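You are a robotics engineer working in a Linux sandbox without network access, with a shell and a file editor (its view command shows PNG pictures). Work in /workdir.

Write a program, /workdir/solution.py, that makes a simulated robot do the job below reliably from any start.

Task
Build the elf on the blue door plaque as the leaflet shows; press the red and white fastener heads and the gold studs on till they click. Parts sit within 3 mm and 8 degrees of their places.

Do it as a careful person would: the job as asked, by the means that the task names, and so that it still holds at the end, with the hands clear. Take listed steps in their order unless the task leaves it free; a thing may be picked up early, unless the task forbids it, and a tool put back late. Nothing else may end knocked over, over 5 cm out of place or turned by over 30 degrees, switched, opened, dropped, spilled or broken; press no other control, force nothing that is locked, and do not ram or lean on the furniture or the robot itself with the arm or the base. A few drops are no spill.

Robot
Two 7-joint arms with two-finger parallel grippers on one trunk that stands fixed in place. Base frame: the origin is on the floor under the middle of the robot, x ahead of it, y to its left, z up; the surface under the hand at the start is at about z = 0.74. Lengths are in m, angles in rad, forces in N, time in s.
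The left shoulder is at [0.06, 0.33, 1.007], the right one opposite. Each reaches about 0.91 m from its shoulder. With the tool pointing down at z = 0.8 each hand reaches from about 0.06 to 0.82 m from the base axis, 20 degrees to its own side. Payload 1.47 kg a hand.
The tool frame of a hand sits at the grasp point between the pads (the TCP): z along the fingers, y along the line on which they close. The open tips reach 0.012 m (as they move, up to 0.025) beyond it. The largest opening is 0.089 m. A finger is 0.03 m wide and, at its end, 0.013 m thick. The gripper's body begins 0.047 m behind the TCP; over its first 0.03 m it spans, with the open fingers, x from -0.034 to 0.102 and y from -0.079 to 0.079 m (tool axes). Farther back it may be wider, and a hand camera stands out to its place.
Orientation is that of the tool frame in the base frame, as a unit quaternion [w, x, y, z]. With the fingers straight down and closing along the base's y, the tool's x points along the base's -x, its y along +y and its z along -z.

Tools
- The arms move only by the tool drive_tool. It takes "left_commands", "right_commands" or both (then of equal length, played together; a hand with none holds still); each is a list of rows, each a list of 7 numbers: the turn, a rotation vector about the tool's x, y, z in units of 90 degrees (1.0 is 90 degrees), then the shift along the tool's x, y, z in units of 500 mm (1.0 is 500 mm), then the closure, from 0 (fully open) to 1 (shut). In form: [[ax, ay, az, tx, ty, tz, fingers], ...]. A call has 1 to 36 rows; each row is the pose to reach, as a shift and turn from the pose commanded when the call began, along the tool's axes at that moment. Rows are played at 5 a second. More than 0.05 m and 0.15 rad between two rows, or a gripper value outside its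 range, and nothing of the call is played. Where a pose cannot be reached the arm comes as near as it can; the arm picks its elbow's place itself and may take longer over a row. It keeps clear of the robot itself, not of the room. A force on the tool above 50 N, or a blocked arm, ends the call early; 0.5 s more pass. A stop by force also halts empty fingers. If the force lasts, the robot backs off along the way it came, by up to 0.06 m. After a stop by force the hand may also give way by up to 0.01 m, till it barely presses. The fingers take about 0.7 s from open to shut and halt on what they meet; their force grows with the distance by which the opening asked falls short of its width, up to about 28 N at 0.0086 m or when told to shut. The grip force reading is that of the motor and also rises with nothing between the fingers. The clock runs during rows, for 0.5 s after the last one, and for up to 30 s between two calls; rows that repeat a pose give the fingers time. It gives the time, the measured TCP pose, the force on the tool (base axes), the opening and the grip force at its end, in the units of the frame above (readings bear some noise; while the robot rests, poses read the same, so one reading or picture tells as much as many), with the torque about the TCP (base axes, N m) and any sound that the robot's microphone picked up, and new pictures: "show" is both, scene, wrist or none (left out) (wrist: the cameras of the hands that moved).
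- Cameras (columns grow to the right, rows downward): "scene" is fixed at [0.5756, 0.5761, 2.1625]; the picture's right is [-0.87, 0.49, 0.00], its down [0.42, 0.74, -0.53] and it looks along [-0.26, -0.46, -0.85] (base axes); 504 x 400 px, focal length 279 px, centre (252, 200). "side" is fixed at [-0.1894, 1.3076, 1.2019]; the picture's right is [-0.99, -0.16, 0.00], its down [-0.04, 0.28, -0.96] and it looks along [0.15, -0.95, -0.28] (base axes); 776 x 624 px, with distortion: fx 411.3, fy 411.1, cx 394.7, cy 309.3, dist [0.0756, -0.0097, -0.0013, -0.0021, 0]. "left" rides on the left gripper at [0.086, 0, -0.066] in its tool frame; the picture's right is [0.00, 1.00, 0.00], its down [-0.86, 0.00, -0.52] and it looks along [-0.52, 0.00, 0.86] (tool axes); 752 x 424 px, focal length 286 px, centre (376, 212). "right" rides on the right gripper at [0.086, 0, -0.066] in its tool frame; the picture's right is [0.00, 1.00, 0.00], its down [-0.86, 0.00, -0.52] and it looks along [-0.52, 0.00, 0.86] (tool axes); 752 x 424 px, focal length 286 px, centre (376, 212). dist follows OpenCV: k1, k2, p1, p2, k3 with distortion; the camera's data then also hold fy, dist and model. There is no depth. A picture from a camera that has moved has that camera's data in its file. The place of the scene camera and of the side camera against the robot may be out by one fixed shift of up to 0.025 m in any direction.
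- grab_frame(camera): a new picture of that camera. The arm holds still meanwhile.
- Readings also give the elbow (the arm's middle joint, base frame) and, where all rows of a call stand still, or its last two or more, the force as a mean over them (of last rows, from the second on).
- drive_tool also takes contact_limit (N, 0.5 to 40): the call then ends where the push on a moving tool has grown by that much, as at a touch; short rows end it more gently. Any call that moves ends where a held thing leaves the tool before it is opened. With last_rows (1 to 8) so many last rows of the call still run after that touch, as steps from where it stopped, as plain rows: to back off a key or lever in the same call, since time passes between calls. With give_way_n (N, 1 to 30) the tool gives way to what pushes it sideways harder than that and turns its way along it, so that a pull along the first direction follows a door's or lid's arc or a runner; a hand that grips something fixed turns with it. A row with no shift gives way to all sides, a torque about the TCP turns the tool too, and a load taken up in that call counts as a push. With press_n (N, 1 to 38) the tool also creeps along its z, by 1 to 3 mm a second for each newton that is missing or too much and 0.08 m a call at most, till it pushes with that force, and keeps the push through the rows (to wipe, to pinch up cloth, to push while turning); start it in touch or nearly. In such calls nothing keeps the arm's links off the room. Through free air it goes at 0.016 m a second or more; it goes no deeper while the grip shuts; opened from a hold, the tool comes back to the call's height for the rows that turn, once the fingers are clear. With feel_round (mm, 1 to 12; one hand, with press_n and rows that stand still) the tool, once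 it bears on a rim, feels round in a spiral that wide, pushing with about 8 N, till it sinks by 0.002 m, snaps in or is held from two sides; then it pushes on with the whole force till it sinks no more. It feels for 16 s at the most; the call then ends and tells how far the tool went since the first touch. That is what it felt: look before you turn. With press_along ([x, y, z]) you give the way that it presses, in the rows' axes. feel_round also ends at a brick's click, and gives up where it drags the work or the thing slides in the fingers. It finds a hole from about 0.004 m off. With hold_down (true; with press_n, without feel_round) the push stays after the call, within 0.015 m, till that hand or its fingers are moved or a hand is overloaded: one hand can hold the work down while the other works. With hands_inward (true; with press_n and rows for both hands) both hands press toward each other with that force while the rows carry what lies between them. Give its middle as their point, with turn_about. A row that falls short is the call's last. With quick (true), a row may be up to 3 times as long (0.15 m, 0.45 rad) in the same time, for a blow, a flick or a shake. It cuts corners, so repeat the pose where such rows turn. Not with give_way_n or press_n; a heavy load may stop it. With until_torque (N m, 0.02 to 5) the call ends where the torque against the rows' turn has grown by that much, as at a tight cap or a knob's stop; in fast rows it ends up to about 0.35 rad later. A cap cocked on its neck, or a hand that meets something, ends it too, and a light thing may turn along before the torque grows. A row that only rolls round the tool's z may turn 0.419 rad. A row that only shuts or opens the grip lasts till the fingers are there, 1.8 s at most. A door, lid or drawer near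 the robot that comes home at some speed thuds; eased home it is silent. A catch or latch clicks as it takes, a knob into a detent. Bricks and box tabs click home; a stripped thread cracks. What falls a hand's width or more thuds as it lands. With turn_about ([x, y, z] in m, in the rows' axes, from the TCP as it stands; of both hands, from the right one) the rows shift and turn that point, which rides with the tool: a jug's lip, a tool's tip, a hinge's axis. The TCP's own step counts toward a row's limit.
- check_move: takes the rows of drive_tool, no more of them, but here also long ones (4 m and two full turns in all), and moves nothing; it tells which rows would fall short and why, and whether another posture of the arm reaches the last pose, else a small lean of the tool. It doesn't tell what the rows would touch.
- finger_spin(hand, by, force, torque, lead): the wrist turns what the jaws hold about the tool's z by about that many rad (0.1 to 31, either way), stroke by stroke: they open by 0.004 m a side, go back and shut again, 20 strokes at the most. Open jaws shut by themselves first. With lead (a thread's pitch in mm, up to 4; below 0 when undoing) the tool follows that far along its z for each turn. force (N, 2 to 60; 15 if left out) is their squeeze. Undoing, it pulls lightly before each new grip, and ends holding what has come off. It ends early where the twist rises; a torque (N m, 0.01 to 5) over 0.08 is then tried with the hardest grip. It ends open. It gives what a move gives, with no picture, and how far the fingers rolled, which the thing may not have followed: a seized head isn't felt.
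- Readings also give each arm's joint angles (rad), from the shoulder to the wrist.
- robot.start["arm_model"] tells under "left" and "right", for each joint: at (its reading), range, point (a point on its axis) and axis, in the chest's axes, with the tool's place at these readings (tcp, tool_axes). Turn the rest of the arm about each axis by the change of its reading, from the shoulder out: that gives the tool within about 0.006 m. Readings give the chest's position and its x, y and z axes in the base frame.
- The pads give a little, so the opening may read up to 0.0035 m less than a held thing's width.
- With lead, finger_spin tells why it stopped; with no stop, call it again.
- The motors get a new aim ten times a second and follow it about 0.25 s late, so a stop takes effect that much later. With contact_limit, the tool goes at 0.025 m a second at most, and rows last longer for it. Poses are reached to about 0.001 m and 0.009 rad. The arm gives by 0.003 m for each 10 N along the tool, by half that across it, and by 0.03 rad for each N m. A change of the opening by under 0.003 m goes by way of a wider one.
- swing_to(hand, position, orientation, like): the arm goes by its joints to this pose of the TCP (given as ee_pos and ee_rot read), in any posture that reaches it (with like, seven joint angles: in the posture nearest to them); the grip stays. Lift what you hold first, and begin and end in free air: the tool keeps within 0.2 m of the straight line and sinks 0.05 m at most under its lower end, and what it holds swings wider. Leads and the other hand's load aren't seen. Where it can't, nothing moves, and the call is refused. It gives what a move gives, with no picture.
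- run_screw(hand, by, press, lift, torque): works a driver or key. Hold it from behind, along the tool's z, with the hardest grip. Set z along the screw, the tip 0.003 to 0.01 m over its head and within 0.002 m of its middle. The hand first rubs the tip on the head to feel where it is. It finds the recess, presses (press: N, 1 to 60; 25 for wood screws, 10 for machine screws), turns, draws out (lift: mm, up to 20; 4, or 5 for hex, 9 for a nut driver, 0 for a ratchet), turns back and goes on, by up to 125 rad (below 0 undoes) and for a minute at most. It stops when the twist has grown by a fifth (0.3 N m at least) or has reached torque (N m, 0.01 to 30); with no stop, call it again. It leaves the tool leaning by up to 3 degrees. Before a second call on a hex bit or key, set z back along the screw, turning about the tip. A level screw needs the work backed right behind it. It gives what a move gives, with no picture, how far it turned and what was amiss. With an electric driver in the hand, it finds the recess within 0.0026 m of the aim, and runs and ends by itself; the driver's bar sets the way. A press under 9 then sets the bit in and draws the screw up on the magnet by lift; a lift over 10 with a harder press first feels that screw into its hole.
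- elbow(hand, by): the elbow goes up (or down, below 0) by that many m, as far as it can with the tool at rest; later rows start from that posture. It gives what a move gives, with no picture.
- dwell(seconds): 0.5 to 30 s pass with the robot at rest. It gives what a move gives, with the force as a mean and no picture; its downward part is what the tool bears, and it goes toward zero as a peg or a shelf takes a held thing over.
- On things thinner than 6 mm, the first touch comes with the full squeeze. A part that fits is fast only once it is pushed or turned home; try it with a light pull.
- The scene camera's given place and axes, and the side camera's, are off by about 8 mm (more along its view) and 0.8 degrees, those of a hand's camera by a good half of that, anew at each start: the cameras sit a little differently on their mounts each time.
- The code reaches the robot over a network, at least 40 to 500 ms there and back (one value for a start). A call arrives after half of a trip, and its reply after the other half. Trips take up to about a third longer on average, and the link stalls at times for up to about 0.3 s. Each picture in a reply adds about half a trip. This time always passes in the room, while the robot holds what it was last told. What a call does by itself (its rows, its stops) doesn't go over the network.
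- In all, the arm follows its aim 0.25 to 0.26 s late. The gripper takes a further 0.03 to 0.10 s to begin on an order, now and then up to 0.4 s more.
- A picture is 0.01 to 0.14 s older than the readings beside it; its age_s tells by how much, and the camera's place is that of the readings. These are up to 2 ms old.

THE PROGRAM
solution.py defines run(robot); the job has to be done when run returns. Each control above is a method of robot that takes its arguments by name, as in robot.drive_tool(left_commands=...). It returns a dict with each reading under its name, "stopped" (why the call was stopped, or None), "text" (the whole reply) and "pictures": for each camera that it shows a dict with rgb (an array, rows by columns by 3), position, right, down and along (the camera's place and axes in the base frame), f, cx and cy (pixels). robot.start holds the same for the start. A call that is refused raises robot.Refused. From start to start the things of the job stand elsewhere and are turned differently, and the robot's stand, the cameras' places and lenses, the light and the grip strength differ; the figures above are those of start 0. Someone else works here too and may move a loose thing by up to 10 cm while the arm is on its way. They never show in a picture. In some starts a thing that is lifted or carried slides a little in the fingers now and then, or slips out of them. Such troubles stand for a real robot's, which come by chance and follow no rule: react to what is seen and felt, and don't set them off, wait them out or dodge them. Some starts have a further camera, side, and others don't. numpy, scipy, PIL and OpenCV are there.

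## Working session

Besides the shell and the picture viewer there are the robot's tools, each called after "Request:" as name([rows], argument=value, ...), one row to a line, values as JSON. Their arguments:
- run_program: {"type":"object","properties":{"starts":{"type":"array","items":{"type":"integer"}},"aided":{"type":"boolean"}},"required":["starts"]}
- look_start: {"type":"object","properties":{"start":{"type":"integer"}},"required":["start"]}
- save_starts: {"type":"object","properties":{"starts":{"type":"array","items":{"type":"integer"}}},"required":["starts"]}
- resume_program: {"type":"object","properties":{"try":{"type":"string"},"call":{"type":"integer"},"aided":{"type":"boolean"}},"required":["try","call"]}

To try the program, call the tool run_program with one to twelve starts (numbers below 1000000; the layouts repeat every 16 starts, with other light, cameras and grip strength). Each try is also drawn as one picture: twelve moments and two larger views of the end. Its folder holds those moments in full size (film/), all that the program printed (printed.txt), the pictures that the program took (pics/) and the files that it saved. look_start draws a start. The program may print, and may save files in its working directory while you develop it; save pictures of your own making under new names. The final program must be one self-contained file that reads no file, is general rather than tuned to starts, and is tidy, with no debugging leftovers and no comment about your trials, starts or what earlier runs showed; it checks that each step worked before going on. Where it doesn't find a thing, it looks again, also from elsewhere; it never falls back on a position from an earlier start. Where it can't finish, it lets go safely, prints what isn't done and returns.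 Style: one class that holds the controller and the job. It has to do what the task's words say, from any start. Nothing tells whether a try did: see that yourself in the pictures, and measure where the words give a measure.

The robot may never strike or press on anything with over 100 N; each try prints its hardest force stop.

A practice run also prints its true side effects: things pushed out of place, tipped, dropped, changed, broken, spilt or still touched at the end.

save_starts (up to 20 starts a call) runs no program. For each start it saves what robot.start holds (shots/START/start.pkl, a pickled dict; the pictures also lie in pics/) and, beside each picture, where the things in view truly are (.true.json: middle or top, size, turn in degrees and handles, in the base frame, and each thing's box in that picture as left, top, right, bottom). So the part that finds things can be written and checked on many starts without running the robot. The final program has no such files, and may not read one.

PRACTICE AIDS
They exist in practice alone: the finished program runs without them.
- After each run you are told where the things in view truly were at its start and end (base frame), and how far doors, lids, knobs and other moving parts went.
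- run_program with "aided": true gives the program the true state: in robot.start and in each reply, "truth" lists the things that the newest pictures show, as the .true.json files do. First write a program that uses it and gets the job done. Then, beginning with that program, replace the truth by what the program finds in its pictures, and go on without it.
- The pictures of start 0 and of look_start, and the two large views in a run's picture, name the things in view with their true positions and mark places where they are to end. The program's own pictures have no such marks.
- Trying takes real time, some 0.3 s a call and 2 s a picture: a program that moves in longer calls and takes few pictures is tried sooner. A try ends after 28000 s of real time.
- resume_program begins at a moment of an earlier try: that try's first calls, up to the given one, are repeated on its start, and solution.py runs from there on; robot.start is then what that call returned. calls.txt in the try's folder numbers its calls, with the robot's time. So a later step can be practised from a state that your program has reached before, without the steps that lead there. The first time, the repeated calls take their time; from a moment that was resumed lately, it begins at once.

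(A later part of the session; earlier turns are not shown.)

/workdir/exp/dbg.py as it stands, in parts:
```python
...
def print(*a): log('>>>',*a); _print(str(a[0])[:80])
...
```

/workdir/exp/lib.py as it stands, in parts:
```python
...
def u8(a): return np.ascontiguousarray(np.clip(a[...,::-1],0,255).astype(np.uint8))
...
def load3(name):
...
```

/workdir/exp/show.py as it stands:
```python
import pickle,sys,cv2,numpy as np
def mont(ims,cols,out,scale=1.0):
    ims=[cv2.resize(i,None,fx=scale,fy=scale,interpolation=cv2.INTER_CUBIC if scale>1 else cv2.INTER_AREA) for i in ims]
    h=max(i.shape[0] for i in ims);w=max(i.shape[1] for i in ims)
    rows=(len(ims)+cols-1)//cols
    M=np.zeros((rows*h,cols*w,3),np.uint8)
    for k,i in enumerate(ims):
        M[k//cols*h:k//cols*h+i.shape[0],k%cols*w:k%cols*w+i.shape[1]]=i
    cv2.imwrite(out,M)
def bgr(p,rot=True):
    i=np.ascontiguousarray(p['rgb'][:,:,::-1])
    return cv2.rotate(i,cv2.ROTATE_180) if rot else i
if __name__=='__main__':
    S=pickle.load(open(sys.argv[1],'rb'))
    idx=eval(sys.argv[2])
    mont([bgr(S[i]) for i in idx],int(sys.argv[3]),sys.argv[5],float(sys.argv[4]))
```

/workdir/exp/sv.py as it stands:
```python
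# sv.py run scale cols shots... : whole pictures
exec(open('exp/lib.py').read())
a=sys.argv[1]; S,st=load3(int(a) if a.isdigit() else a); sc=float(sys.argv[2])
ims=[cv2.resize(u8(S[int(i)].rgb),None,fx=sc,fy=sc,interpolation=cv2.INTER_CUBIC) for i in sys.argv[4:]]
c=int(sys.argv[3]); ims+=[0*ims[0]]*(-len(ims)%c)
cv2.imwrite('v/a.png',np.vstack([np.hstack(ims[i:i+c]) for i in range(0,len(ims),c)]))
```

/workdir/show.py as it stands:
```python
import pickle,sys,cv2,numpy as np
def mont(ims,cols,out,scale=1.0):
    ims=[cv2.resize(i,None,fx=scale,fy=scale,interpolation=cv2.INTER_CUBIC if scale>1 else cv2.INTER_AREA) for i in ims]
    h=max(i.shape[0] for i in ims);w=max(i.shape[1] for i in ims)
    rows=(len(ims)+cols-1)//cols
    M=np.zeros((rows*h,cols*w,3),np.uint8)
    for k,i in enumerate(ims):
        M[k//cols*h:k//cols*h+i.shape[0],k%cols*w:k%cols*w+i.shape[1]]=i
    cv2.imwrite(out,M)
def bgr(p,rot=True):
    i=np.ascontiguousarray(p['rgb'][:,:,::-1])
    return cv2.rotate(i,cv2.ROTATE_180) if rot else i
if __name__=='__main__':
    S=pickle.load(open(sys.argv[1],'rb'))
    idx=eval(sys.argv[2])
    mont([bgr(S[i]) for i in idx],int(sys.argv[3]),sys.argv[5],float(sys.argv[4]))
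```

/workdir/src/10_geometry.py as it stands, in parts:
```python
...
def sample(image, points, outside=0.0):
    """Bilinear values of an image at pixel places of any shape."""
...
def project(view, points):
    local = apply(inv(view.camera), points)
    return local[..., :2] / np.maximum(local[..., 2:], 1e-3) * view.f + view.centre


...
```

```bash
cd /workdir; grep "INS\|PLAN\|Trouble: the\|MOVED" runs/017_start67/log.txt | sed 's/^\[\([0-9]*\)|[0-9]*\]/\1/' | cut -c1-135
```

```text
20 PLAN thigh left 0.7 w 33.8 ov 4.4 [-115.6    0.2   -0.6] -> left thigh [164.4   0.    0. ] lift 0.5
25 INS 0 0 0 A  7.3 ( 0.5  0.2) F1 | A2  7.0 ( 0.3  0.0) F2 | Bs  7.6 ( 0.5 -0.1) F2 | C  9.5 ( 0.6 -0.3) F1
29 INS 1.3 0 0 A  1.3 (-0.0 -0.3) F1 | A2  1.9 ( 0.1  0.2) F1 | Bs  5.9 (-1.0 -0.2) F1 | C  3.6 (-1.1 -0.5) F1
33 INS -1.3 0 0 A  6.1 ( 1.5 -0.1) F4 | A2  7.0 ( 1.3  0.1) F4 | Bs  2.9 ( 1.6  0.1) F1 | C  1.5 ( 0.6  0.6) F3
37 INS 0 1.3 0 A  1.1 ( 0.5 -0.4) F2 | A2  6.9 ( 0.1 -0.9) F3 | Bs  5.4 ( 0.2 -0.9) F1 | C  3.4 (-0.3 -0.6) F1
41 INS 0 -1.3 0 A  7.4 ( 0.2  1.3) F3 | A2  6.9 ( 0.3  0.9) F3 | Bs  4.9 ( 0.2  2.1) F1 | C  6.6 ( 0.0  0.7) F2
43 PLAQUE MOVED [-3.6 -4.5  0.   0.   0.  -0.2]
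45 INS 0 0 2.5 A  4.3 ( 0.3  0.3) F3 | A2  2.7 ( 0.4  0.0) F1 | Bs  1.7 ( 0.3  0.2) F2 | C  1.6 ( 0.8  0.0) F4
49 INS 1.4 1.4 0 A  0.4 (-0.1  0.1) F1 | A2  7.6 (-0.3 -0.6) F1 | Bs  4.3 (-1.2 -0.5) F1 | C  0.3 ( 1.3  0.0) F2
52 PLAN sleeve right 0.6 w 28.3 ov 4.4 [-71.6  14.5  -0.5] -> left sleeve [100.1  15.    0. ] lift 0.5
57 INS 0 0 0 A  7.9 ( 0.5  0.0) F1 | A2  7.2 ( 0.2 -0.6) F1 | Bs  6.9 ( 0.5 -0.1) F1 | C  1.8 (-0.0 -0.2) F1
61 INS 1.3 0 0 A  8.1 (-0.6 -0.0) F4 | A2  7.7 (-0.5 -0.2) F1 | Bs  7.3 (-0.4 -0.4) F1 | C  6.5 (-0.1 -0.2) F2
65 INS -1.3 0 0 A  0.2 (-0.3 -0.5) F2 | A2  0.2 (-0.5 -1.5) F2 | Bs  3.0 ( 1.6 -0.2) F3 | C  0.2 (-0.5 -0.1) F3
69 INS 0 1.3 0 A  6.2 ( 0.1 -1.3) F3 | A2  7.0 ( 0.1 -1.4) F2 | Bs  4.9 ( 0.7 -1.8) F1 | C  1.4 ( 0.4 -1.4) F4
73 INS 0 -1.3 0 A  7.0 ( 0.1  0.6) F2 | A2  1.8 ( 0.4  0.5) F2 | Bs  4.7 ( 0.7  1.3) F1 | C  3.0 ( 0.0  1.3) F1
77 INS 0 0 2.5 A  2.8 (-0.1 -0.6) F0 | A2  0.9 ( 0.5 -0.7) F1 | Bs  1.3 (-0.0 -0.4) F3 | C  1.6 ( 0.4 -0.3) F4
81 INS 1.4 1.4 0 A  7.2 (-0.9 -1.4) F0 | A2  7.3 (-0.5 -1.3) F3 | Bs  3.4 (-1.2 -1.6) F1 | C  0.7 (-0.3 -1.0) F3
84 PLAN thigh left 2.2 w 33.8 ov 4.4 [156.5 -12.   -4.3] -> right thigh [-163.4  -20.     0. ] lift 0.5
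89 INS 0 0 0 A  2.0 ( 1.0 -0.0) F0 | A2  7.8 (-0.8  0.2) F2 | Bs  1.7 (-0.3 -0.4) F4 | C  2.7 (-0.6  0.2) F2
93 INS 1.3 0 0 A  2.0 ( 0.2  0.5) F2 | A2  2.0 ( 1.3  2.3) F1 | Bs  1.5 (-0.3  0.5) F2 | C  2.1 ( 0.4  0.6) F3
97 INS -1.3 0 0 A  6.6 (-0.6  0.4) F1 | A2  7.3 (-0.0  0.4) F2 | Bs  7.9 ( 0.3  0.5) F1 | C 10.3 (-0.1  0.5) F1
101 INS 0 1.3 0 A  2.2 ( 0.4  1.3) F0 | A2  3.5 (-0.6 -0.1) F1 | Bs  1.7 ( 0.5 -0.1) F3 | C  1.8 ( 0.7  0.6) F3
105 INS 0 -1.3 0 A  2.4 ( 0.8  0.2) F1 | A2  3.1 ( 0.6  1.7) F1 | Bs  2.9 (-0.8  0.9) F2 | C  1.8 (-0.0  0.3) F2
109 PLAQUE MOVED [-2.5 -3.1  0.   0.   0.  -0.4]
109 INS 0 0 2.5 A  3.2 ( 0.1  0.4) F2 | A2  5.1 (-1.2  0.2) F7 | Bs  4.1 (-0.5 -0.5) F2 | C  1.9 ( 0.9  0.1) F4
113 INS 1.4 1.4 0 A  3.1 ( 0.2  0.5) F1 | A2  3.3 ( 0.6  1.9) F2 | Bs  2.0 ( 0.4  0.4) F2 | C  1.8 (-0.3  0.6) F4
116 PLAN sleeve left 5.0 w 60.6 ov 4.4 [174.2  19.2   8.5] -> rest [555.1   7.7 759.8] 0 [-150.   30.    0.] 
119 PLAN sleeve right 1.3 w 27.7 ov 3.0 [-49.9  15.5  -0.6] -> right sleeve [-99.7  15.    0. ] lift 0.5
124 INS 0 0 0 A  7.4 ( 0.1  0.5) F2 | A2  8.2 ( 0.4  0.1) F1 | Bs  6.4 ( 0.4  0.3) F1 | C  9.8 (-0.1  0.1) F0
126 >>> Trouble: the sleeve slipped out of the fingers.
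130 PLAN sleeve left 0.5 w 27.7 ov 4.4 [82.  29.3  1.5] -> right sleeve [80.3 30.   0. ] lift 0.5
135 INS 0 0 0 A  7.5 (-0.0 -0.4) F1 | A2  7.1 (-0.2 -0.4) F1 | Bs  7.4 ( 0.2  0.2) F1 | C 11.1 ( 0.2 -0.3) F2
139 INS 1.3 0 0 A  1.1 (-0.5 -0.6) F2 | A2  7.0 (-0.8 -0.4) F2 | Bs  5.5 (-0.9  0.0) F1 | C  5.5 (-0.6 -0.1) F1
143 INS -1.3 0 0 A  7.3 ( 0.9 -0.4) F3 | A2  6.6 ( 0.9 -0.4) F3 | Bs  7.3 ( 1.0 -0.4) F1 | C  7.0 ( 0.8 -0.9) F3
146 >>> Trouble: the sleeve slipped out of the fingers.
150 PLAN sleeve left 0.6 w 27.7 ov 4.4 [80.7 29.2  1.2] -> right sleeve [80.3 30.   0. ] lift 0.5
155 INS 0 0 0 A  6.9 (-0.2 -0.3) F1 | A2  7.8 ( 0.1  0.0) F1 | Bs  7.2 ( 0.0 -0.3) F1 | C 10.5 ( 0.1 -0.1) F2
159 INS 1.3 0 0 A  2.2 (-0.8 -0.2) F0 | A2  6.3 (-0.7 -0.6) F2 | Bs  5.7 (-1.0 -0.2) F1 | C  9.4 (-1.1 -0.2) F1
163 INS -1.3 0 0 A  6.5 ( 1.0 -0.4) F3 | A2  6.7 ( 1.0 -0.2) F3 | Bs  6.7 ( 1.1 -0.9) F1 | C  6.3 ( 1.0 -0.5) F2
167 INS 0 1.3 0 A  6.8 (-0.2 -1.5) F4 | A2  7.0 ( 0.0 -1.2) F2 | Bs  6.7 ( 0.2 -1.2) F1 | C  7.4 (-0.3 -1.6) F1
171 INS 0 -1.3 0 A  1.4 (-0.3  0.3) F1 | A2  7.8 (-0.1  0.5) F1 | Bs  6.1 ( 0.2  0.7) F1 | C  2.8 (-0.5  0.7) F2
175 INS 0 0 2.5 A  2.5 ( 0.0 -0.6) F5 | A2  4.3 (-0.5 -0.5) F5 | Bs  2.2 ( 0.3 -0.6) F2 | C  1.4 ( 0.3 -0.4) F3
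179 INS 1.4 1.4 0 A  1.0 ( 0.6 -0.5) F1 | A2  0.6 ( 0.6 -1.2) F2 | Bs  0.5 ( 0.2  1.3) F2 | C  0.1 ( 0.4 -0.0) F3
184 PLAN tunic right 0.6 w 14.0 ov 7.0 [-153.     8.9   -5.8] -> tunic [90. 15. -0.] lift 0.5
189 INS 0 0 0 A -1.6 ( 0.5 -0.5) F1 | A2  7.4 ( 0.3 -0.2) F2 | Bs  5.0 (-0.2 -0.3) F0 | C -3.8 (-0.5  0.6) F2
191 PLAQUE MOVED [-2.1 -3.5  0.   0.   0.  -0.3]
193 INS 1.3 0 0 A  6.7 (-0.2 -0.0) F3 | A2  6.6 ( 0.1 -0.2) F1 | Bs  6.9 (-0.4 -0.1) F2 | C  6.4 (-0.3 -0.4) F1
197 INS -1.3 0 0 A -2.7 (-0.2 -0.3) F4 | A2  7.7 ( 1.5 -0.7) F4 | Bs -5.4 ( 0.1 -0.0) F7 | C -5.9 ( 0.2 -0.4) F2
201 INS 0 1.3 0 A  4.6 (-0.5 -0.5) F4 | A2  6.8 (-0.4 -1.0) F7 | Bs  3.6 (-0.3 -0.2) F2 | C  3.4 ( 0.3 -0.0) F2
205 INS 0 -1.3 0 A -7.4 (-0.3  0.8) F2 | A2 -7.5 ( 0.4 -0.3) F1 | Bs -8.1 (-0.2  0.5) F5 | C -8.5 ( 0.0 -0.9) F2
208 >>> Trouble: the tunic slipped out of the fingers.
216 PLAN tunic left 0.4 w 14.0 ov 7.0 [105.7   0.6  -0.1] -> tunic [89.7  0.   0. ] lift 0.5
221 INS 0 0 0 A  7.4 ( 0.0 -0.6) F1 | A2  7.9 ( 0.2 -0.2) F1 | Bs  7.4 (-0.6 -0.7) F0 | C  8.9 ( 0.1 -0.2) F1
225 INS 1.3 0 0 A  1.7 (-0.2 -0.5) F1 | A2  7.2 (-0.9 -0.2) F2 | Bs  4.0 (-1.0 -0.1) F1 | C  1.7 (-0.3 -0.4) F2
229 INS -1.3 0 0 A  6.1 ( 1.1  0.3) F2 | A2  7.0 ( 1.2 -0.4) F4 | Bs  1.9 ( 1.0 -0.7) F2 | C  0.4 (-0.1 -0.7) F3
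233 INS 0 1.3 0 A  2.5 ( 0.3 -1.2) F1 | A2  6.6 ( 0.3 -1.5) F2 | Bs  0.5 (-1.3  0.7) F3 | C  1.5 ( 0.3 -1.0) F3
237 INS 0 -1.3 0 A  2.3 ( 0.4  0.2) F2 | A2  6.8 ( 0.3  0.2) F1 | Bs  6.9 ( 0.1  0.4) F2 | C  9.3 (-0.2  0.2) F0
241 INS 0 0 2.5 A  1.2 ( 0.5 -0.5) F1 | A2  1.2 ( 0.3 -0.5) F2 | Bs  1.2 ( 0.2 -0.4) F4 | C  1.2 ( 0.4  0.2) F4
245 INS 1.4 1.4 0 A  0.3 ( 0.3 -0.2) F1 | A2  0.5 ( 0.7 -0.6) F1 | Bs  0.7 (-1.2 -0.5) F1 | C  0.4 ( 0.7 -0.1) F3
250 PLAN boot (mirrored) right 1.5 w 35.9 ov 4.4 [173.   -0.5  -9.3] -> left boot [-10.3   0.    0. ] lift 0.5
255 INS 0 0 0 A  7.8 (-0.2 -0.0) F2 | A2  7.4 ( 0.4 -0.2) F1 | Bs  7.8 ( 0.2 -0.4) F1 | C  3.0 ( 0.1 -0.2) F2
257 PLAQUE MOVED [-2.  -3.6  0.   0.   0.  -0.2]
259 INS 1.3 0 0 A  6.3 (-0.8  0.1) F4 | A2  6.8 (-1.3 -0.1) F1 | Bs  5.5 (-1.3 -0.6) F1 | C  1.9 (-1.0  0.0) F2
263 INS -1.3 0 0 A  1.5 ( 0.1  0.3) F1 | A2  7.3 ( 0.4 -0.0) F1 | Bs  5.8 ( 1.6 -0.8) F1 | C  1.5 ( 0.6 -0.3) F1
267 INS 0 1.3 0 A  0.8 (-0.1 -0.0) F1 | A2  0.7 (-0.3 -0.6) F1 | Bs  4.3 ( 0.5 -1.5) F1 | C  0.4 (-0.2  0.2) F3
271 INS 0 -1.3 0 A  7.0 ( 0.2  0.4) F4 | A2  7.2 ( 0.1  0.4) F2 | Bs  7.5 ( 0.5  1.0) F2 | C  5.7 (-0.0  0.6) F1
275 INS 0 0 2.5 A  1.2 ( 0.7  0.5) F2 | A2 -0.7 ( 0.0  0.4) F1 | Bs -0.1 ( 1.1  0.1) F1 | C  0.3 ( 0.7  0.2) F5
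279 INS 1.4 1.4 0 A -0.9 (-0.3  0.5) F1 | A2 -0.2 (-0.9 -0.6) F2 | Bs  3.0 (-0.5 -1.5) F1 | C -0.5 ( 0.4 -0.2) F2
283 PLAN boot right 1.6 w 35.9 ov 4.4 [-69.4   7.9   2.3] -> right boot [-170.5    0.     0. ] lift 0.5
284 >>> Trouble: the boot slipped out of the fingers.
288 PLAN boot right 1.5 w 35.9 ov 4.4 [-108.     0.3    0.2] -> right boot [-170.5    0.     0. ] lift 0.5
293 INS 0 0 0 A  7.4 ( 0.2  0.1) F0 | A2  7.0 (-0.1  0.2) F1 | Bs  7.4 ( 0.1  0.2) F1 | C  5.2 ( 0.3 -0.2) F1
297 INS 1.3 0 0 A  2.0 (-0.1  0.0) F1 | A2  2.7 (-0.6 -0.0) F1 | Bs  3.7 (-1.8  0.6) F1 | C  2.0 ( 0.3 -0.6) F3
301 INS -1.3 0 0 A  6.4 ( 0.3 -0.2) F2 | A2  7.1 ( 0.3  0.1) F2 | Bs  6.3 ( 0.9  0.0) F1 | C  7.4 ( 0.6  0.1) F1
305 INS 0 1.3 0 A  3.4 (-0.2 -0.4) F2 | A2  7.5 (-0.2 -0.8) F1 | Bs  3.9 (-0.1  0.0) F3 | C  4.7 (-0.3 -0.1) F2
309 INS 0 -1.3 0 A  5.0 ( 0.1 -0.5) F1 | A2  6.1 ( 0.2 -0.2) F7 | Bs  6.2 ( 0.2 -0.0) F3 | C  6.3 ( 0.5 -0.1) F2
313 INS 0 0 2.5 A  5.9 ( 0.5 -0.4) F1 | A2  6.4 (-0.1 -0.4) F5 | Bs  6.1 ( 0.4 -0.2) F1 | C  5.7 (-0.0 -0.1) F3
317 INS 1.4 1.4 0 A  5.9 ( 0.3 -0.6) F3 | A2  5.8 ( 1.2 -0.4) F7 | Bs  6.3 ( 0.1 -0.1) F2 | C  6.3 ( 0.2 -0.9) F4
320 PLAN hand (mirrored) left 2.7 w 29.6 ov 3.0 [98.7 21.9 -5.3] -> left hand [149.5  15.    0. ] lift 0.5
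325 INS 0 0 0 A  7.9 ( 0.1  0.3) F2 | A2  7.7 ( 0.6  0.0) F2 | Bs  7.9 ( 0.5  0.2) F1 | C  8.5 ( 0.5 -0.1) F1
329 INS 1.3 0 0 A  8.4 (-0.4 -0.1) F1 | A2  6.5 ( 0.1 -0.0) F0 | Bs  6.0 (-0.9  0.2) F2 | C  5.8 (-0.8  0.2) F3
332 PLAQUE MOVED [-0.8 -2.6  0.   0.   0.   0.9]
333 INS -1.3 0 0 A  7.1 ( 1.4  0.3) F3 | A2  6.6 ( 1.7 -0.1) F4 | Bs  3.2 ( 1.7 -0.2) F2 | C  1.0 ( 0.1 -0.1) F4
337 INS 0 1.3 0 A  6.9 ( 0.6 -0.8) F3 | A2  7.1 ( 0.6 -1.0) F2 | Bs  0.6 (-0.8 -0.3) F3 | C  6.9 ( 0.5 -0.9) F2
339 >>> Trouble: the hand (mirrored) slipped out of the fingers.
343 PLAN hand right 4.5 w 27.6 ov 3.0 [ 87.  -20.9  -7.9] -> right hand [-139.5  -20.     0. ] lift 0.5
344 >>> Trouble: the hand slipped out of the fingers.
```

```bash
cd /workdir; sed -n '/^\[339|/,$p' runs/017_start67/log.txt | cut -c1-200 | head -14; ./py exp/sv.py 67 1 2 339 344 345 347
```

```text
[339|3425]  load 0.60 [-0.2 -0.  -0.1] [-0.3 -0.1 -0.1]
[339|3425]  plaque [-0.7 -1.7 -0.1  0.4]
[339|3431] >>> Trouble: the hand (mirrored) slipped out of the fingers.
[341|3437] round [589.4  13.8 754. ] han0.97 red0.92 whi0.92 gol0.86 red0.57 whi0.56 whi0.54 whi0.51 gol0.51 red0.84 red0.51 red0.90 whi0.82 red0.90 red0.84 gol0.72 whi0.56 whi0.85 whi0.79
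[343|3448] inspect hand 0.81 [ 419.8 -418.9  748.3] slope 7
[343|3448] PLAN hand right 4.5 w 27.6 ov 3.0 [ 87.  -20.9  -7.9] -> right hand [-139.5  -20.     0. ] lift 0.5
[344|3452]  last 0.93 [-0.  -0.1  0. ] [-0.  -0.1  0. ]
[344|3464]  held w 27.6 [0.1 0.  0.3]
[344|3469] >>> Trouble: the hand slipped out of the fingers.
[346|3475] round [ 598.6 -136.6  754. ] whi0.92 gol0.86 red0.57 whi0.56 whi0.54 whi0.51 gol0.51 red0.84 red0.51 red0.90 whi0.82 gol0.72 whi0.79 red0.92 red0.86 red0.79 whi0.78 whi0.51
[348|3482] round [ 598.6 -136.6  754. ] whi0.92 gol0.86 red0.57 whi0.56 whi0.54 whi0.51 gol0.51 red0.84 red0.51 red0.90 whi0.82 gol0.72 whi0.79 red0.92 red0.86 whi0.83 red0.80 whi0.54
[350|3487] round [700.4 -62.3 754. ] whi0.92 gol0.86 red0.57 whi0.56 whi0.54 whi0.51 gol0.51 red0.84 red0.51 red0.90 whi0.82 gol0.72 whi0.79 red0.92 red0.86 whi0.83 red0.80 whi0.60 whi0.60 whi0.54
[352|3494] round [480.4 -62.3 754. ] whi0.92 gol0.86 red0.57 whi0.56 whi0.54 whi0.51 gol0.51 red0.84 red0.51 red0.90 whi0.82 gol0.72 whi0.79 red0.92 red0.86 whi0.83 red0.80 whi0.54 whi0.58 whi0.56
[354|3501] round [ 700.4 -272.3  754. ] whi0.92 gol0.86 red0.57 whi0.56 whi0.54 whi0.51 gol0.51 red0.84 red0.51 red0.90 gol0.72 whi0.79 red0.92 red0.86 whi0.54 whi0.56 whi0.84 red0.84 whi0.70 whi0.62
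```

View /workdir/v/a.png

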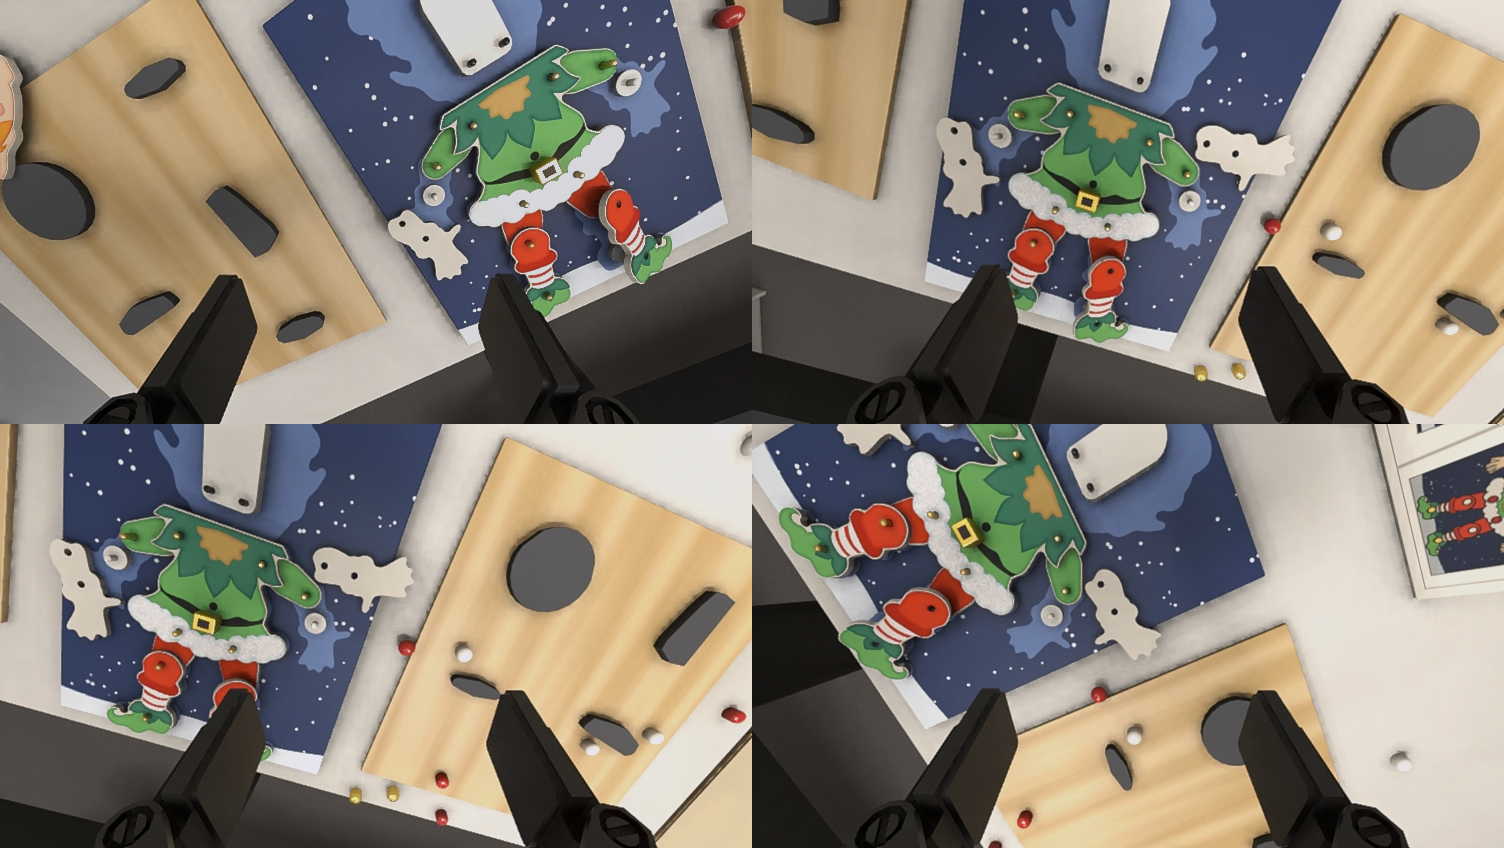

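```bash
cd /workdir; sed -n '/^def cell_index/,/^def make_drawing/p' src/10_geometry.py | grep -v "^$" | sed -n '/^def project/,/^def plaque_from_flakes/p' | grep -v '^    """' | head -60;  sed -n '/^def match_print/,$p' src/10_geometry.py; sed -n '/^def make_drawing/,/^def edge_offsets/p' src/10_geometry.py | tail -6; cat > exp/k1.py <<'EOF'
exec(open('exp/lib.py').read())
S,st=load3(67); ims=[]
for i,p in ((339,(.543,.039,.759)),(344,(.543,.039,.759)),(345,(.634,-.169,.759)),(347,(.634,-.169,.759))):
    v=S[i]; u=np.int32(project(v,np.array(p))); big=cv2.copyMakeBorder(u8(v.rgb),99,99,99,99,0); ims.append(cv2.resize(big[u[1]+39:u[1]+159,u[0]+39:u[0]+159],None,fx=3,fy=3,interpolation=cv2.INTER_CUBIC))
    print(sample(v.rgb,project(v,np.array([p,(.55,-.215,.74),(.6,-.3,.746)]))))
mont(ims,4,'v/a.png')
EOF
./py exp/k1.py
```

```text
def project(view, points):
    local = apply(inv(view.camera), points)
    return local[..., :2] / np.maximum(local[..., 2:], 1e-3) * view.f + view.centre
def rays(view, pixels):
    flat = (np.asarray(pixels, float) - view.centre) / view.f
    return unit(np.concatenate([flat, np.ones_like(flat[..., :1])], -1) @ view.camera[:3, :3].T)
def on_level(view, pixels, z):
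    way, eye = rays(view, pixels), view.camera[:3, 3]
    return eye + way * ((z - eye[2]) / np.minimum(way[..., 2:], -1e-3))
def free_mask(view):
    mask = np.ones(view.rgb.shape[:2], np.uint8)
    tip, inner = tip_depth(view.opening), view.opening / 2
    for side in (-1, 1):
        finger = [(x * PAD_HALF, side * (inner + y), tip - back) for x in (-1, 1)
                  for y, back in ((0, 0), (FINGER_THICK, 0), (0, 0.07), (0.027, 0.04))]
        link = [(x * 0.02, side * y, tip - back) for x in (-1, 1)
                for y, back in ((inner, 0.045), (inner + 0.036, 0.04), (0.015, 0.085), (0.075, 0.075))]
        for body in (finger, link):
            fill(mask, cv2.convexHull(project(view, apply(view.tool, body)).astype(np.float32))[:, 0], 0)
    mask[[0, -1]] = mask[:, [0, -1]] = 0
    return cv2.erode(mask, disc(3)).astype(np.float32)
def from_above(view, grid, z):
    pixels = project(view, at_height(grid.xy, z)).astype(np.float32)
    coarse = grid.step * view.f / max(view.camera[2, 3] - z, 0.05)
    rgb = cv2.GaussianBlur(view.rgb, (0, 0), 0.4 * coarse) if coarse > 1.3 else view.rgb
    return cv2.remap(rgb, pixels, None, cv2.INTER_LINEAR), cv2.remap(view.free, pixels, None, cv2.INTER_LINEAR) > 0.9
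def tint(rgb):
    rgb = np.asarray(rgb, np.float32)
    return (rgb[..., :2] - rgb[..., 1:]) / (rgb.sum(-1, keepdims=True) + 40)
# ---------------------------------------------------------------- the plaque
FLAKE_PLACES = number_pairs(FLAKES) * 0.01 * MM
def find_flakes(view):
    grey = view.rgb @ np.float32([0.6, 0.4, 0.0])
    ground = cv2.morphologyEx(cv2.GaussianBlur(grey, (0, 0), 0.8), cv2.MORPH_OPEN, np.ones((15, 15), np.uint8))
    bright = cv2.GaussianBlur(grey - ground, (0, 0), 0.7) > 20
    count, labels, boxes, _ = cv2.connectedComponentsWithStats(bright.astype(np.uint8))
    spots = []
    for label in range(1, count):
        x, y, w, h, area = boxes[label]
        if not 2 <= area <= 190 or min(x, y) < 4 or x + w > grey.shape[1] - 4 or y + h > grey.shape[0] - 4:
            continue
        window = np.s_[y - 3:y + h + 3, x - 3:x + w + 3]
        spot = cv2.dilate((labels[window] == label).astype(np.uint8), np.ones((3, 3), np.uint8)) > 0
        ring = view.rgb[window][~spot]
        if np.mean(ring[:, 2] > 1.12 * ring[:, 0]) < 0.95 or ring[:, 0].std() > 11:
            continue
        weight = np.clip(grey[window] - np.median(grey[window][~spot]), 0, None) * spot
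        rows, columns = np.mgrid[window]
        spots.append(np.array([(weight * columns).sum(), (weight * rows).sum()]) / weight.sum())
    return np.reshape(spots, (-1, 2))
def plaque_from_flakes(view, guess=None, slack=6 * MM):
def match_print(view, drawing, middle, reach, z, without=()):
    """The best level pose of a part whose middle is within reach of a point, with its misfit."""
    step = 4 * MM if drawing.knob else 2 * MM
    yaws = np.arange(0, 180 if drawing.symmetric else 360, 10) * DEG
    half = len(stamp(drawing, 0, step)[0]) // 2
    places = ground_grid(middle, reach, step)
    grid = ground_grid(middle, (np.array(places.shape[::-1]) // 2 + half - 0.5) * step, step)
    rgb, seen = from_above(view, grid, z)
    seen = seen.astype(np.uint8)
    for thing in without:
        fill(seen, cells(grid, on_level(view, project(view, apply(thing.pose, thing.shape.outline)), z)), 0)
    looks = appearance(rgb)
    misfits = []
    for yaw in yaws:
        weight, paint = stamp(drawing, round(wrap(yaw) / (2 * DEG)) * 2 * DEG, step)
        image = np.dstack([looks, (looks ** 2).sum(-1), seen]) * seen[..., None]
        kernel = np.dstack([-2 * paint, np.ones_like(weight), (paint ** 2).sum(-1) - 0.2]) * weight[..., None]
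        misfits.append(0.2 + sum(cv2.matchTemplate(np.float32(image[..., part]), np.float32(kernel[..., part]),
                                                   cv2.TM_CCORR) for part in (np.s_[:3], np.s_[3:])))
    turn, row, column = np.unravel_index(np.argmin(misfits), np.shape(misfits))
    found = flat_pose(*places.xy[row, column], z, yaws[turn]) @ pose(None, (*-drawing.middle, 0))
    return Record(shape=drawing, pose=found, misfit=np.min(misfits))


def edge_offsets(view, drawing, part, reach):
    """Look along each edge's normal for the expected change of colour."""
    spots = project(view, apply(part, drawing.points))
    tangents = project(view, apply(part, drawing.points + drawing.normals[:, ::-1] * (-MM, MM))) - spots
    outward = project(view, apply(part, drawing.points + drawing.normals * MM)) - spots
    normals = unit(tangents[:, ::-1] * (-1, 1))
    normals *= np.sign((normals * outward).sum(1))[:, None]
    steps = np.arange(-reach - 1.5, reach + 1.6, 0.5)
    line = spots[:, None] + normals[:, None] * steps[:, None]
    profile = (sample(view.rgb, line) * drawing.axes[:, None]).sum(-1)
    slope = profile[:, 4:] - profile[:, :-4]
    steps = steps[2:-2]
    peak = np.argmax(slope[:, 1:-1] * (1 - 0.4 * (steps[1:-1] / reach) ** 2), 1) + 1
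    before, top, after = (slope[np.arange(len(peak)), peak + k] for k in (-1, 0, 1))
    offset = steps[peak] + 0.5 * np.clip((after - before) / (2 * np.maximum(2 * top - before - after, 1e-6)), -1, 1)
    visible = sample(view.free, spots) > 0.9
    found = visible & (top > 0.2) & (top >= before - 0.02) & (top >= after - 0.02)
    return Record(targets=spots + normals * offset[:, None], normals=normals, offset=offset, visible=visible,
                  found=found)


def fit_print(views, drawing, guess, spread=(0.02, 0.02, 0.008, 0.2, 0.2, 0.5), reaches=(6, 6, 4, 3, 2, 1.5, 1.5)):
    """Refine a part's pose on the colour edges. spread is how far the guess may be out, in the part's frame."""
    centre = pose(None, (*drawing.middle, 0))
    trust = np.r_[1 / np.array(spread), 1 / 0.15]
    state = np.zeros(7)

    def at(values):
        return guess @ centre @ nudge(values) @ inv(centre)

    def residuals(values, seen):
        points = apply(at(values), drawing.points)
        return np.concatenate([(((project(view, points) - edge.targets) * edge.normals).sum(1)
                                + values[6] * drawing.rim)[edge.found] for view, edge in zip(views, seen)])

    for reach in reaches:
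        seen = [edge_offsets(view, drawing, at(state), reach) for view in views]
        error = residuals(state, seen)
        if len(error) < 25:
            return Record(shape=drawing, pose=guess, score=0.0, visible=0.0, doubt=np.full(6, np.inf))
        slopes = np.stack([(residuals(state + 1e-5 * axis, seen) - error) / 1e-5 for axis in np.eye(7)], 1)
        change = np.zeros(7)
        for _ in range(4):
            # Neighbouring edge points err alike, so each counts for less than its own scatter would suggest.
            weight = 1 / (1 + ((error + slopes @ change) / (0.22 * reach)) ** 2) ** 2 / (0.45 * reach) ** 2
            normal = slopes.T @ (slopes * weight[:, None]) + np.diag(trust ** 2)
            change = -np.linalg.solve(normal, slopes.T @ (error * weight) + trust ** 2 * state)
        state += change
    seen = [edge_offsets(view, drawing, at(state), 2) for view in views]
    visible = sum(edge.visible.sum() for edge in seen)
    hits = sum((edge.found & (abs(edge.offset) < 0.9)).sum() for edge in seen)
    return Record(shape=drawing, pose=at(state), score=hits / max(visible, 1),
                  visible=visible / len(views) / len(drawing.points), doubt=np.sqrt(np.diag(np.linalg.inv(normal)))[:6])
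    turn, row, column = np.unravel_index(np.argmin(misfits), np.shape(misfits))
    found = flat_pose(*places.xy[row, column], z, yaws[turn]) @ pose(None, (*-drawing.middle, 0))
    return Record(shape=drawing, pose=found, misfit=np.min(misfits))


def edge_offsets(view, drawing, part, reach):
[[206.63 198.54 184.89]
 [190.15 183.17 172.91]
 [  0.     0.     0.  ]]
[[188.09 177.91 163.61]
 [211.3  203.16 190.93]
 [223.94 191.95 143.65]]
[[210.37 199.4  183.39]
 [212.92 204.41 193.39]
 [231.13 203.81 158.5 ]]
[[201.09 189.85 174.28]
 [209.61 202.64 190.59]
 [229.47 198.12 151.69]]
```

View /workdir/v/a.png

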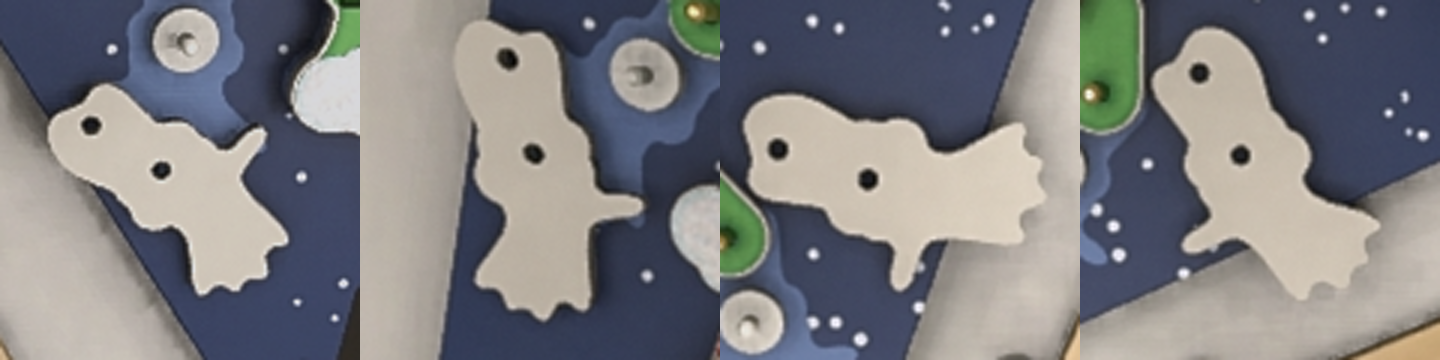

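```bash
cd /workdir && ./py exp/vn.py 51 cap,last,load 30 5 6 73 109 149 150 151 && cp v/a.png v/b.png && ./py exp/vn.py 50 cap,last 30 5 6 70 71 75 && python3 -c "
import cv2,numpy as np
a,b=cv2.imread('v/b.png'),cv2.imread('v/a.png'); w=max(a.shape[1],b.shape[1]); P=lambda i:np.pad(i,((0,0),(0,w-i.shape[1]),(0,0))); cv2.imwrite('v/a.png',cv2.resize(np.vstack([P(a),P(b)]),None,fx=.8,fy=.8,interpolation=cv2.INTER_AREA))"
```

```text
Traceback (most recent call last):
  File "/workdir/exp/vn.py", line 3, in <module>
    run=sys.argv[1]; S,st=load3(int(run) if run.isdigit() else run); what=sys.argv[2].split(','); r=int(sys.argv[3]); sc=float(sys.argv[4]); only=list(map(int,sys.argv[6:])); ims=[]
                          ~~~~~^^^^^^^^^^^^^^^^^^^^^^^^^^^^^^^^^^^^
  File "<string>", line 56, in load3
FileNotFoundError: [Errno 2] No such file or directory: '/workdir/runs/016_start51/shots.pkl'
```

View /workdir/v/a.png

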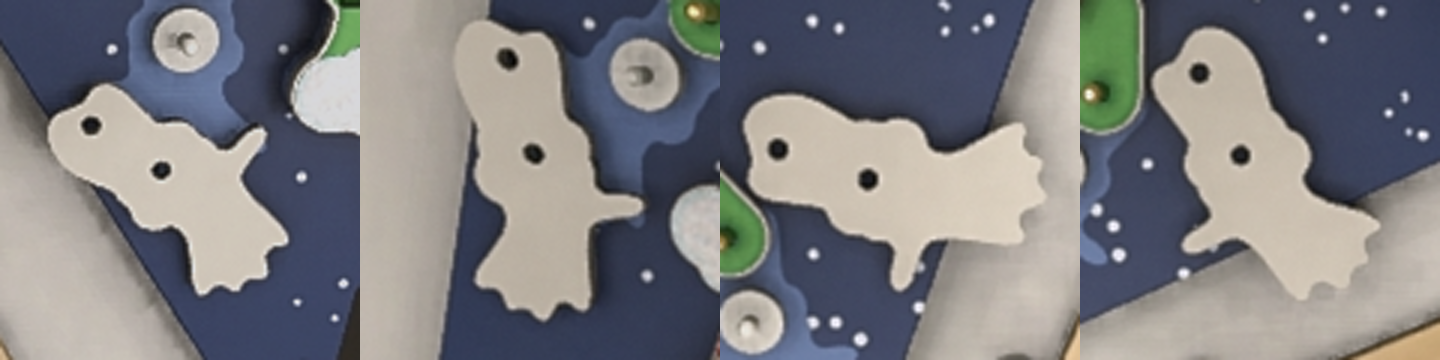

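```bash
cd /workdir && rm -rf runs/016_start51; cat > exp/stack.py <<'EOF'
import cv2,numpy as np,sys
I=[cv2.imread(f) for f in sys.argv[2:]]; w=max(i.shape[1] for i in I); s=float(sys.argv[1])
cv2.imwrite('v/a.png',cv2.resize(np.vstack([np.pad(i,((0,0),(0,w-i.shape[1]),(0,0))) for i in I]),None,fx=s,fy=s,interpolation=cv2.INTER_AREA))
EOF
./py exp/vn.py 51 cap,last,load 30 4 6 73 149 150 151 && cp v/a.png v/b.png && ./py exp/vn.py 50 cap,last 30 4 6 70 71 75 && python3 exp/stack.py 1 v/b.png v/a.png
```

```text
6
5
```

View /workdir/v/a.png

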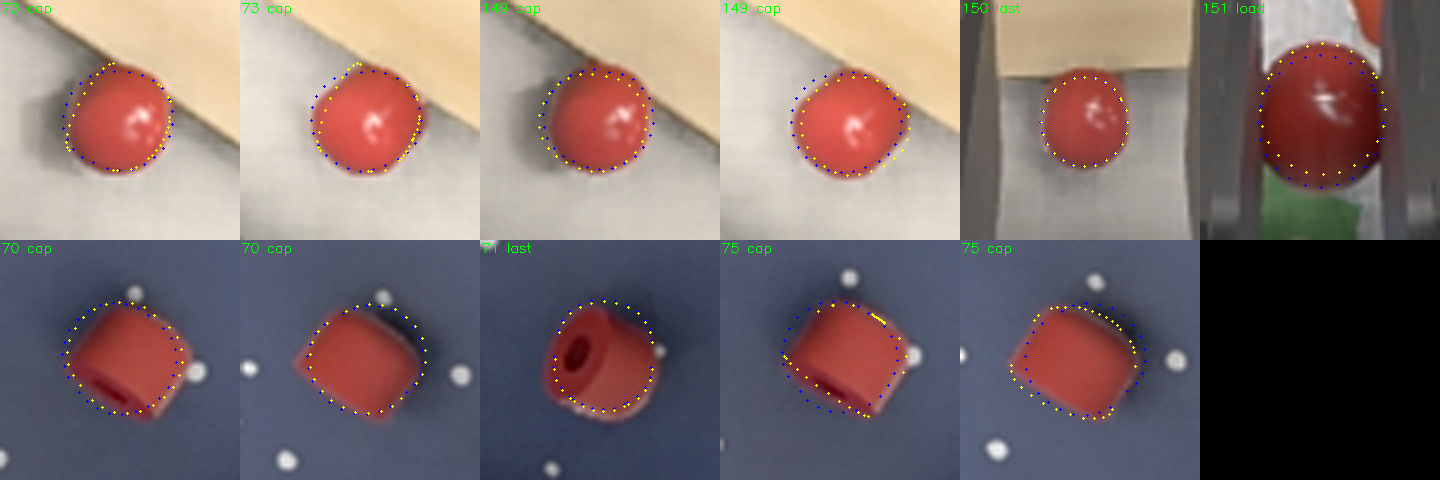

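```bash
cd /workdir && cp -r src src_015 && python3 - <<'EOF'
import re
def sub(f,a,b,n=1):
    s=open('src/'+f).read(); assert s.count(a)>=1,(f,a); open('src/'+f,'w').write(s.replace(a,b) if n==0 else s.replace(a,b,n))
open('exp/ed.py','w').write('''def sub(f,a,b):
    s=open('/workdir/src/'+f).read(); assert s.count(a)==1,(f,s.count(a),a); open('/workdir/src/'+f,'w').write(s.replace(a,b))
''')
EOF
grep -n "symmetric=\|def appearance\|def stamp" -A3 src/10_geometry.py | head -40; grep -n "doubt\b" src/*.py | cut -c1-120
```

```text
332:                  symmetric=kind in ("sleeve", "thigh"), stamps={})
333-
334-
335:def appearance(rgb):
336-    """Channels for matching a part's print against a picture."""
337-    return np.dstack([1.3 * np.tanh(tint(rgb) * np.float32([4, 2.5])), 0.45 * np.log(rgb.mean(-1) + 40)]).astype(np.float32)
338-
--
340:def stamp(drawing, yaw, step):
341-    """Weights and appearance of a part turned by yaw, on a grid centred on the part's middle."""
342-    key = (round(yaw / DEG), step)
343-    if key not in drawing.stamps:
src/10_geometry.py:418:            return Record(shape=drawing, pose=guess, score=0.0, visible=0.0, doubt=np.full(6, np.
src/10_geometry.py:431:                  visible=visible / len(views) / len(drawing.points), doubt=np.sqrt(np.diag(np.li
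```

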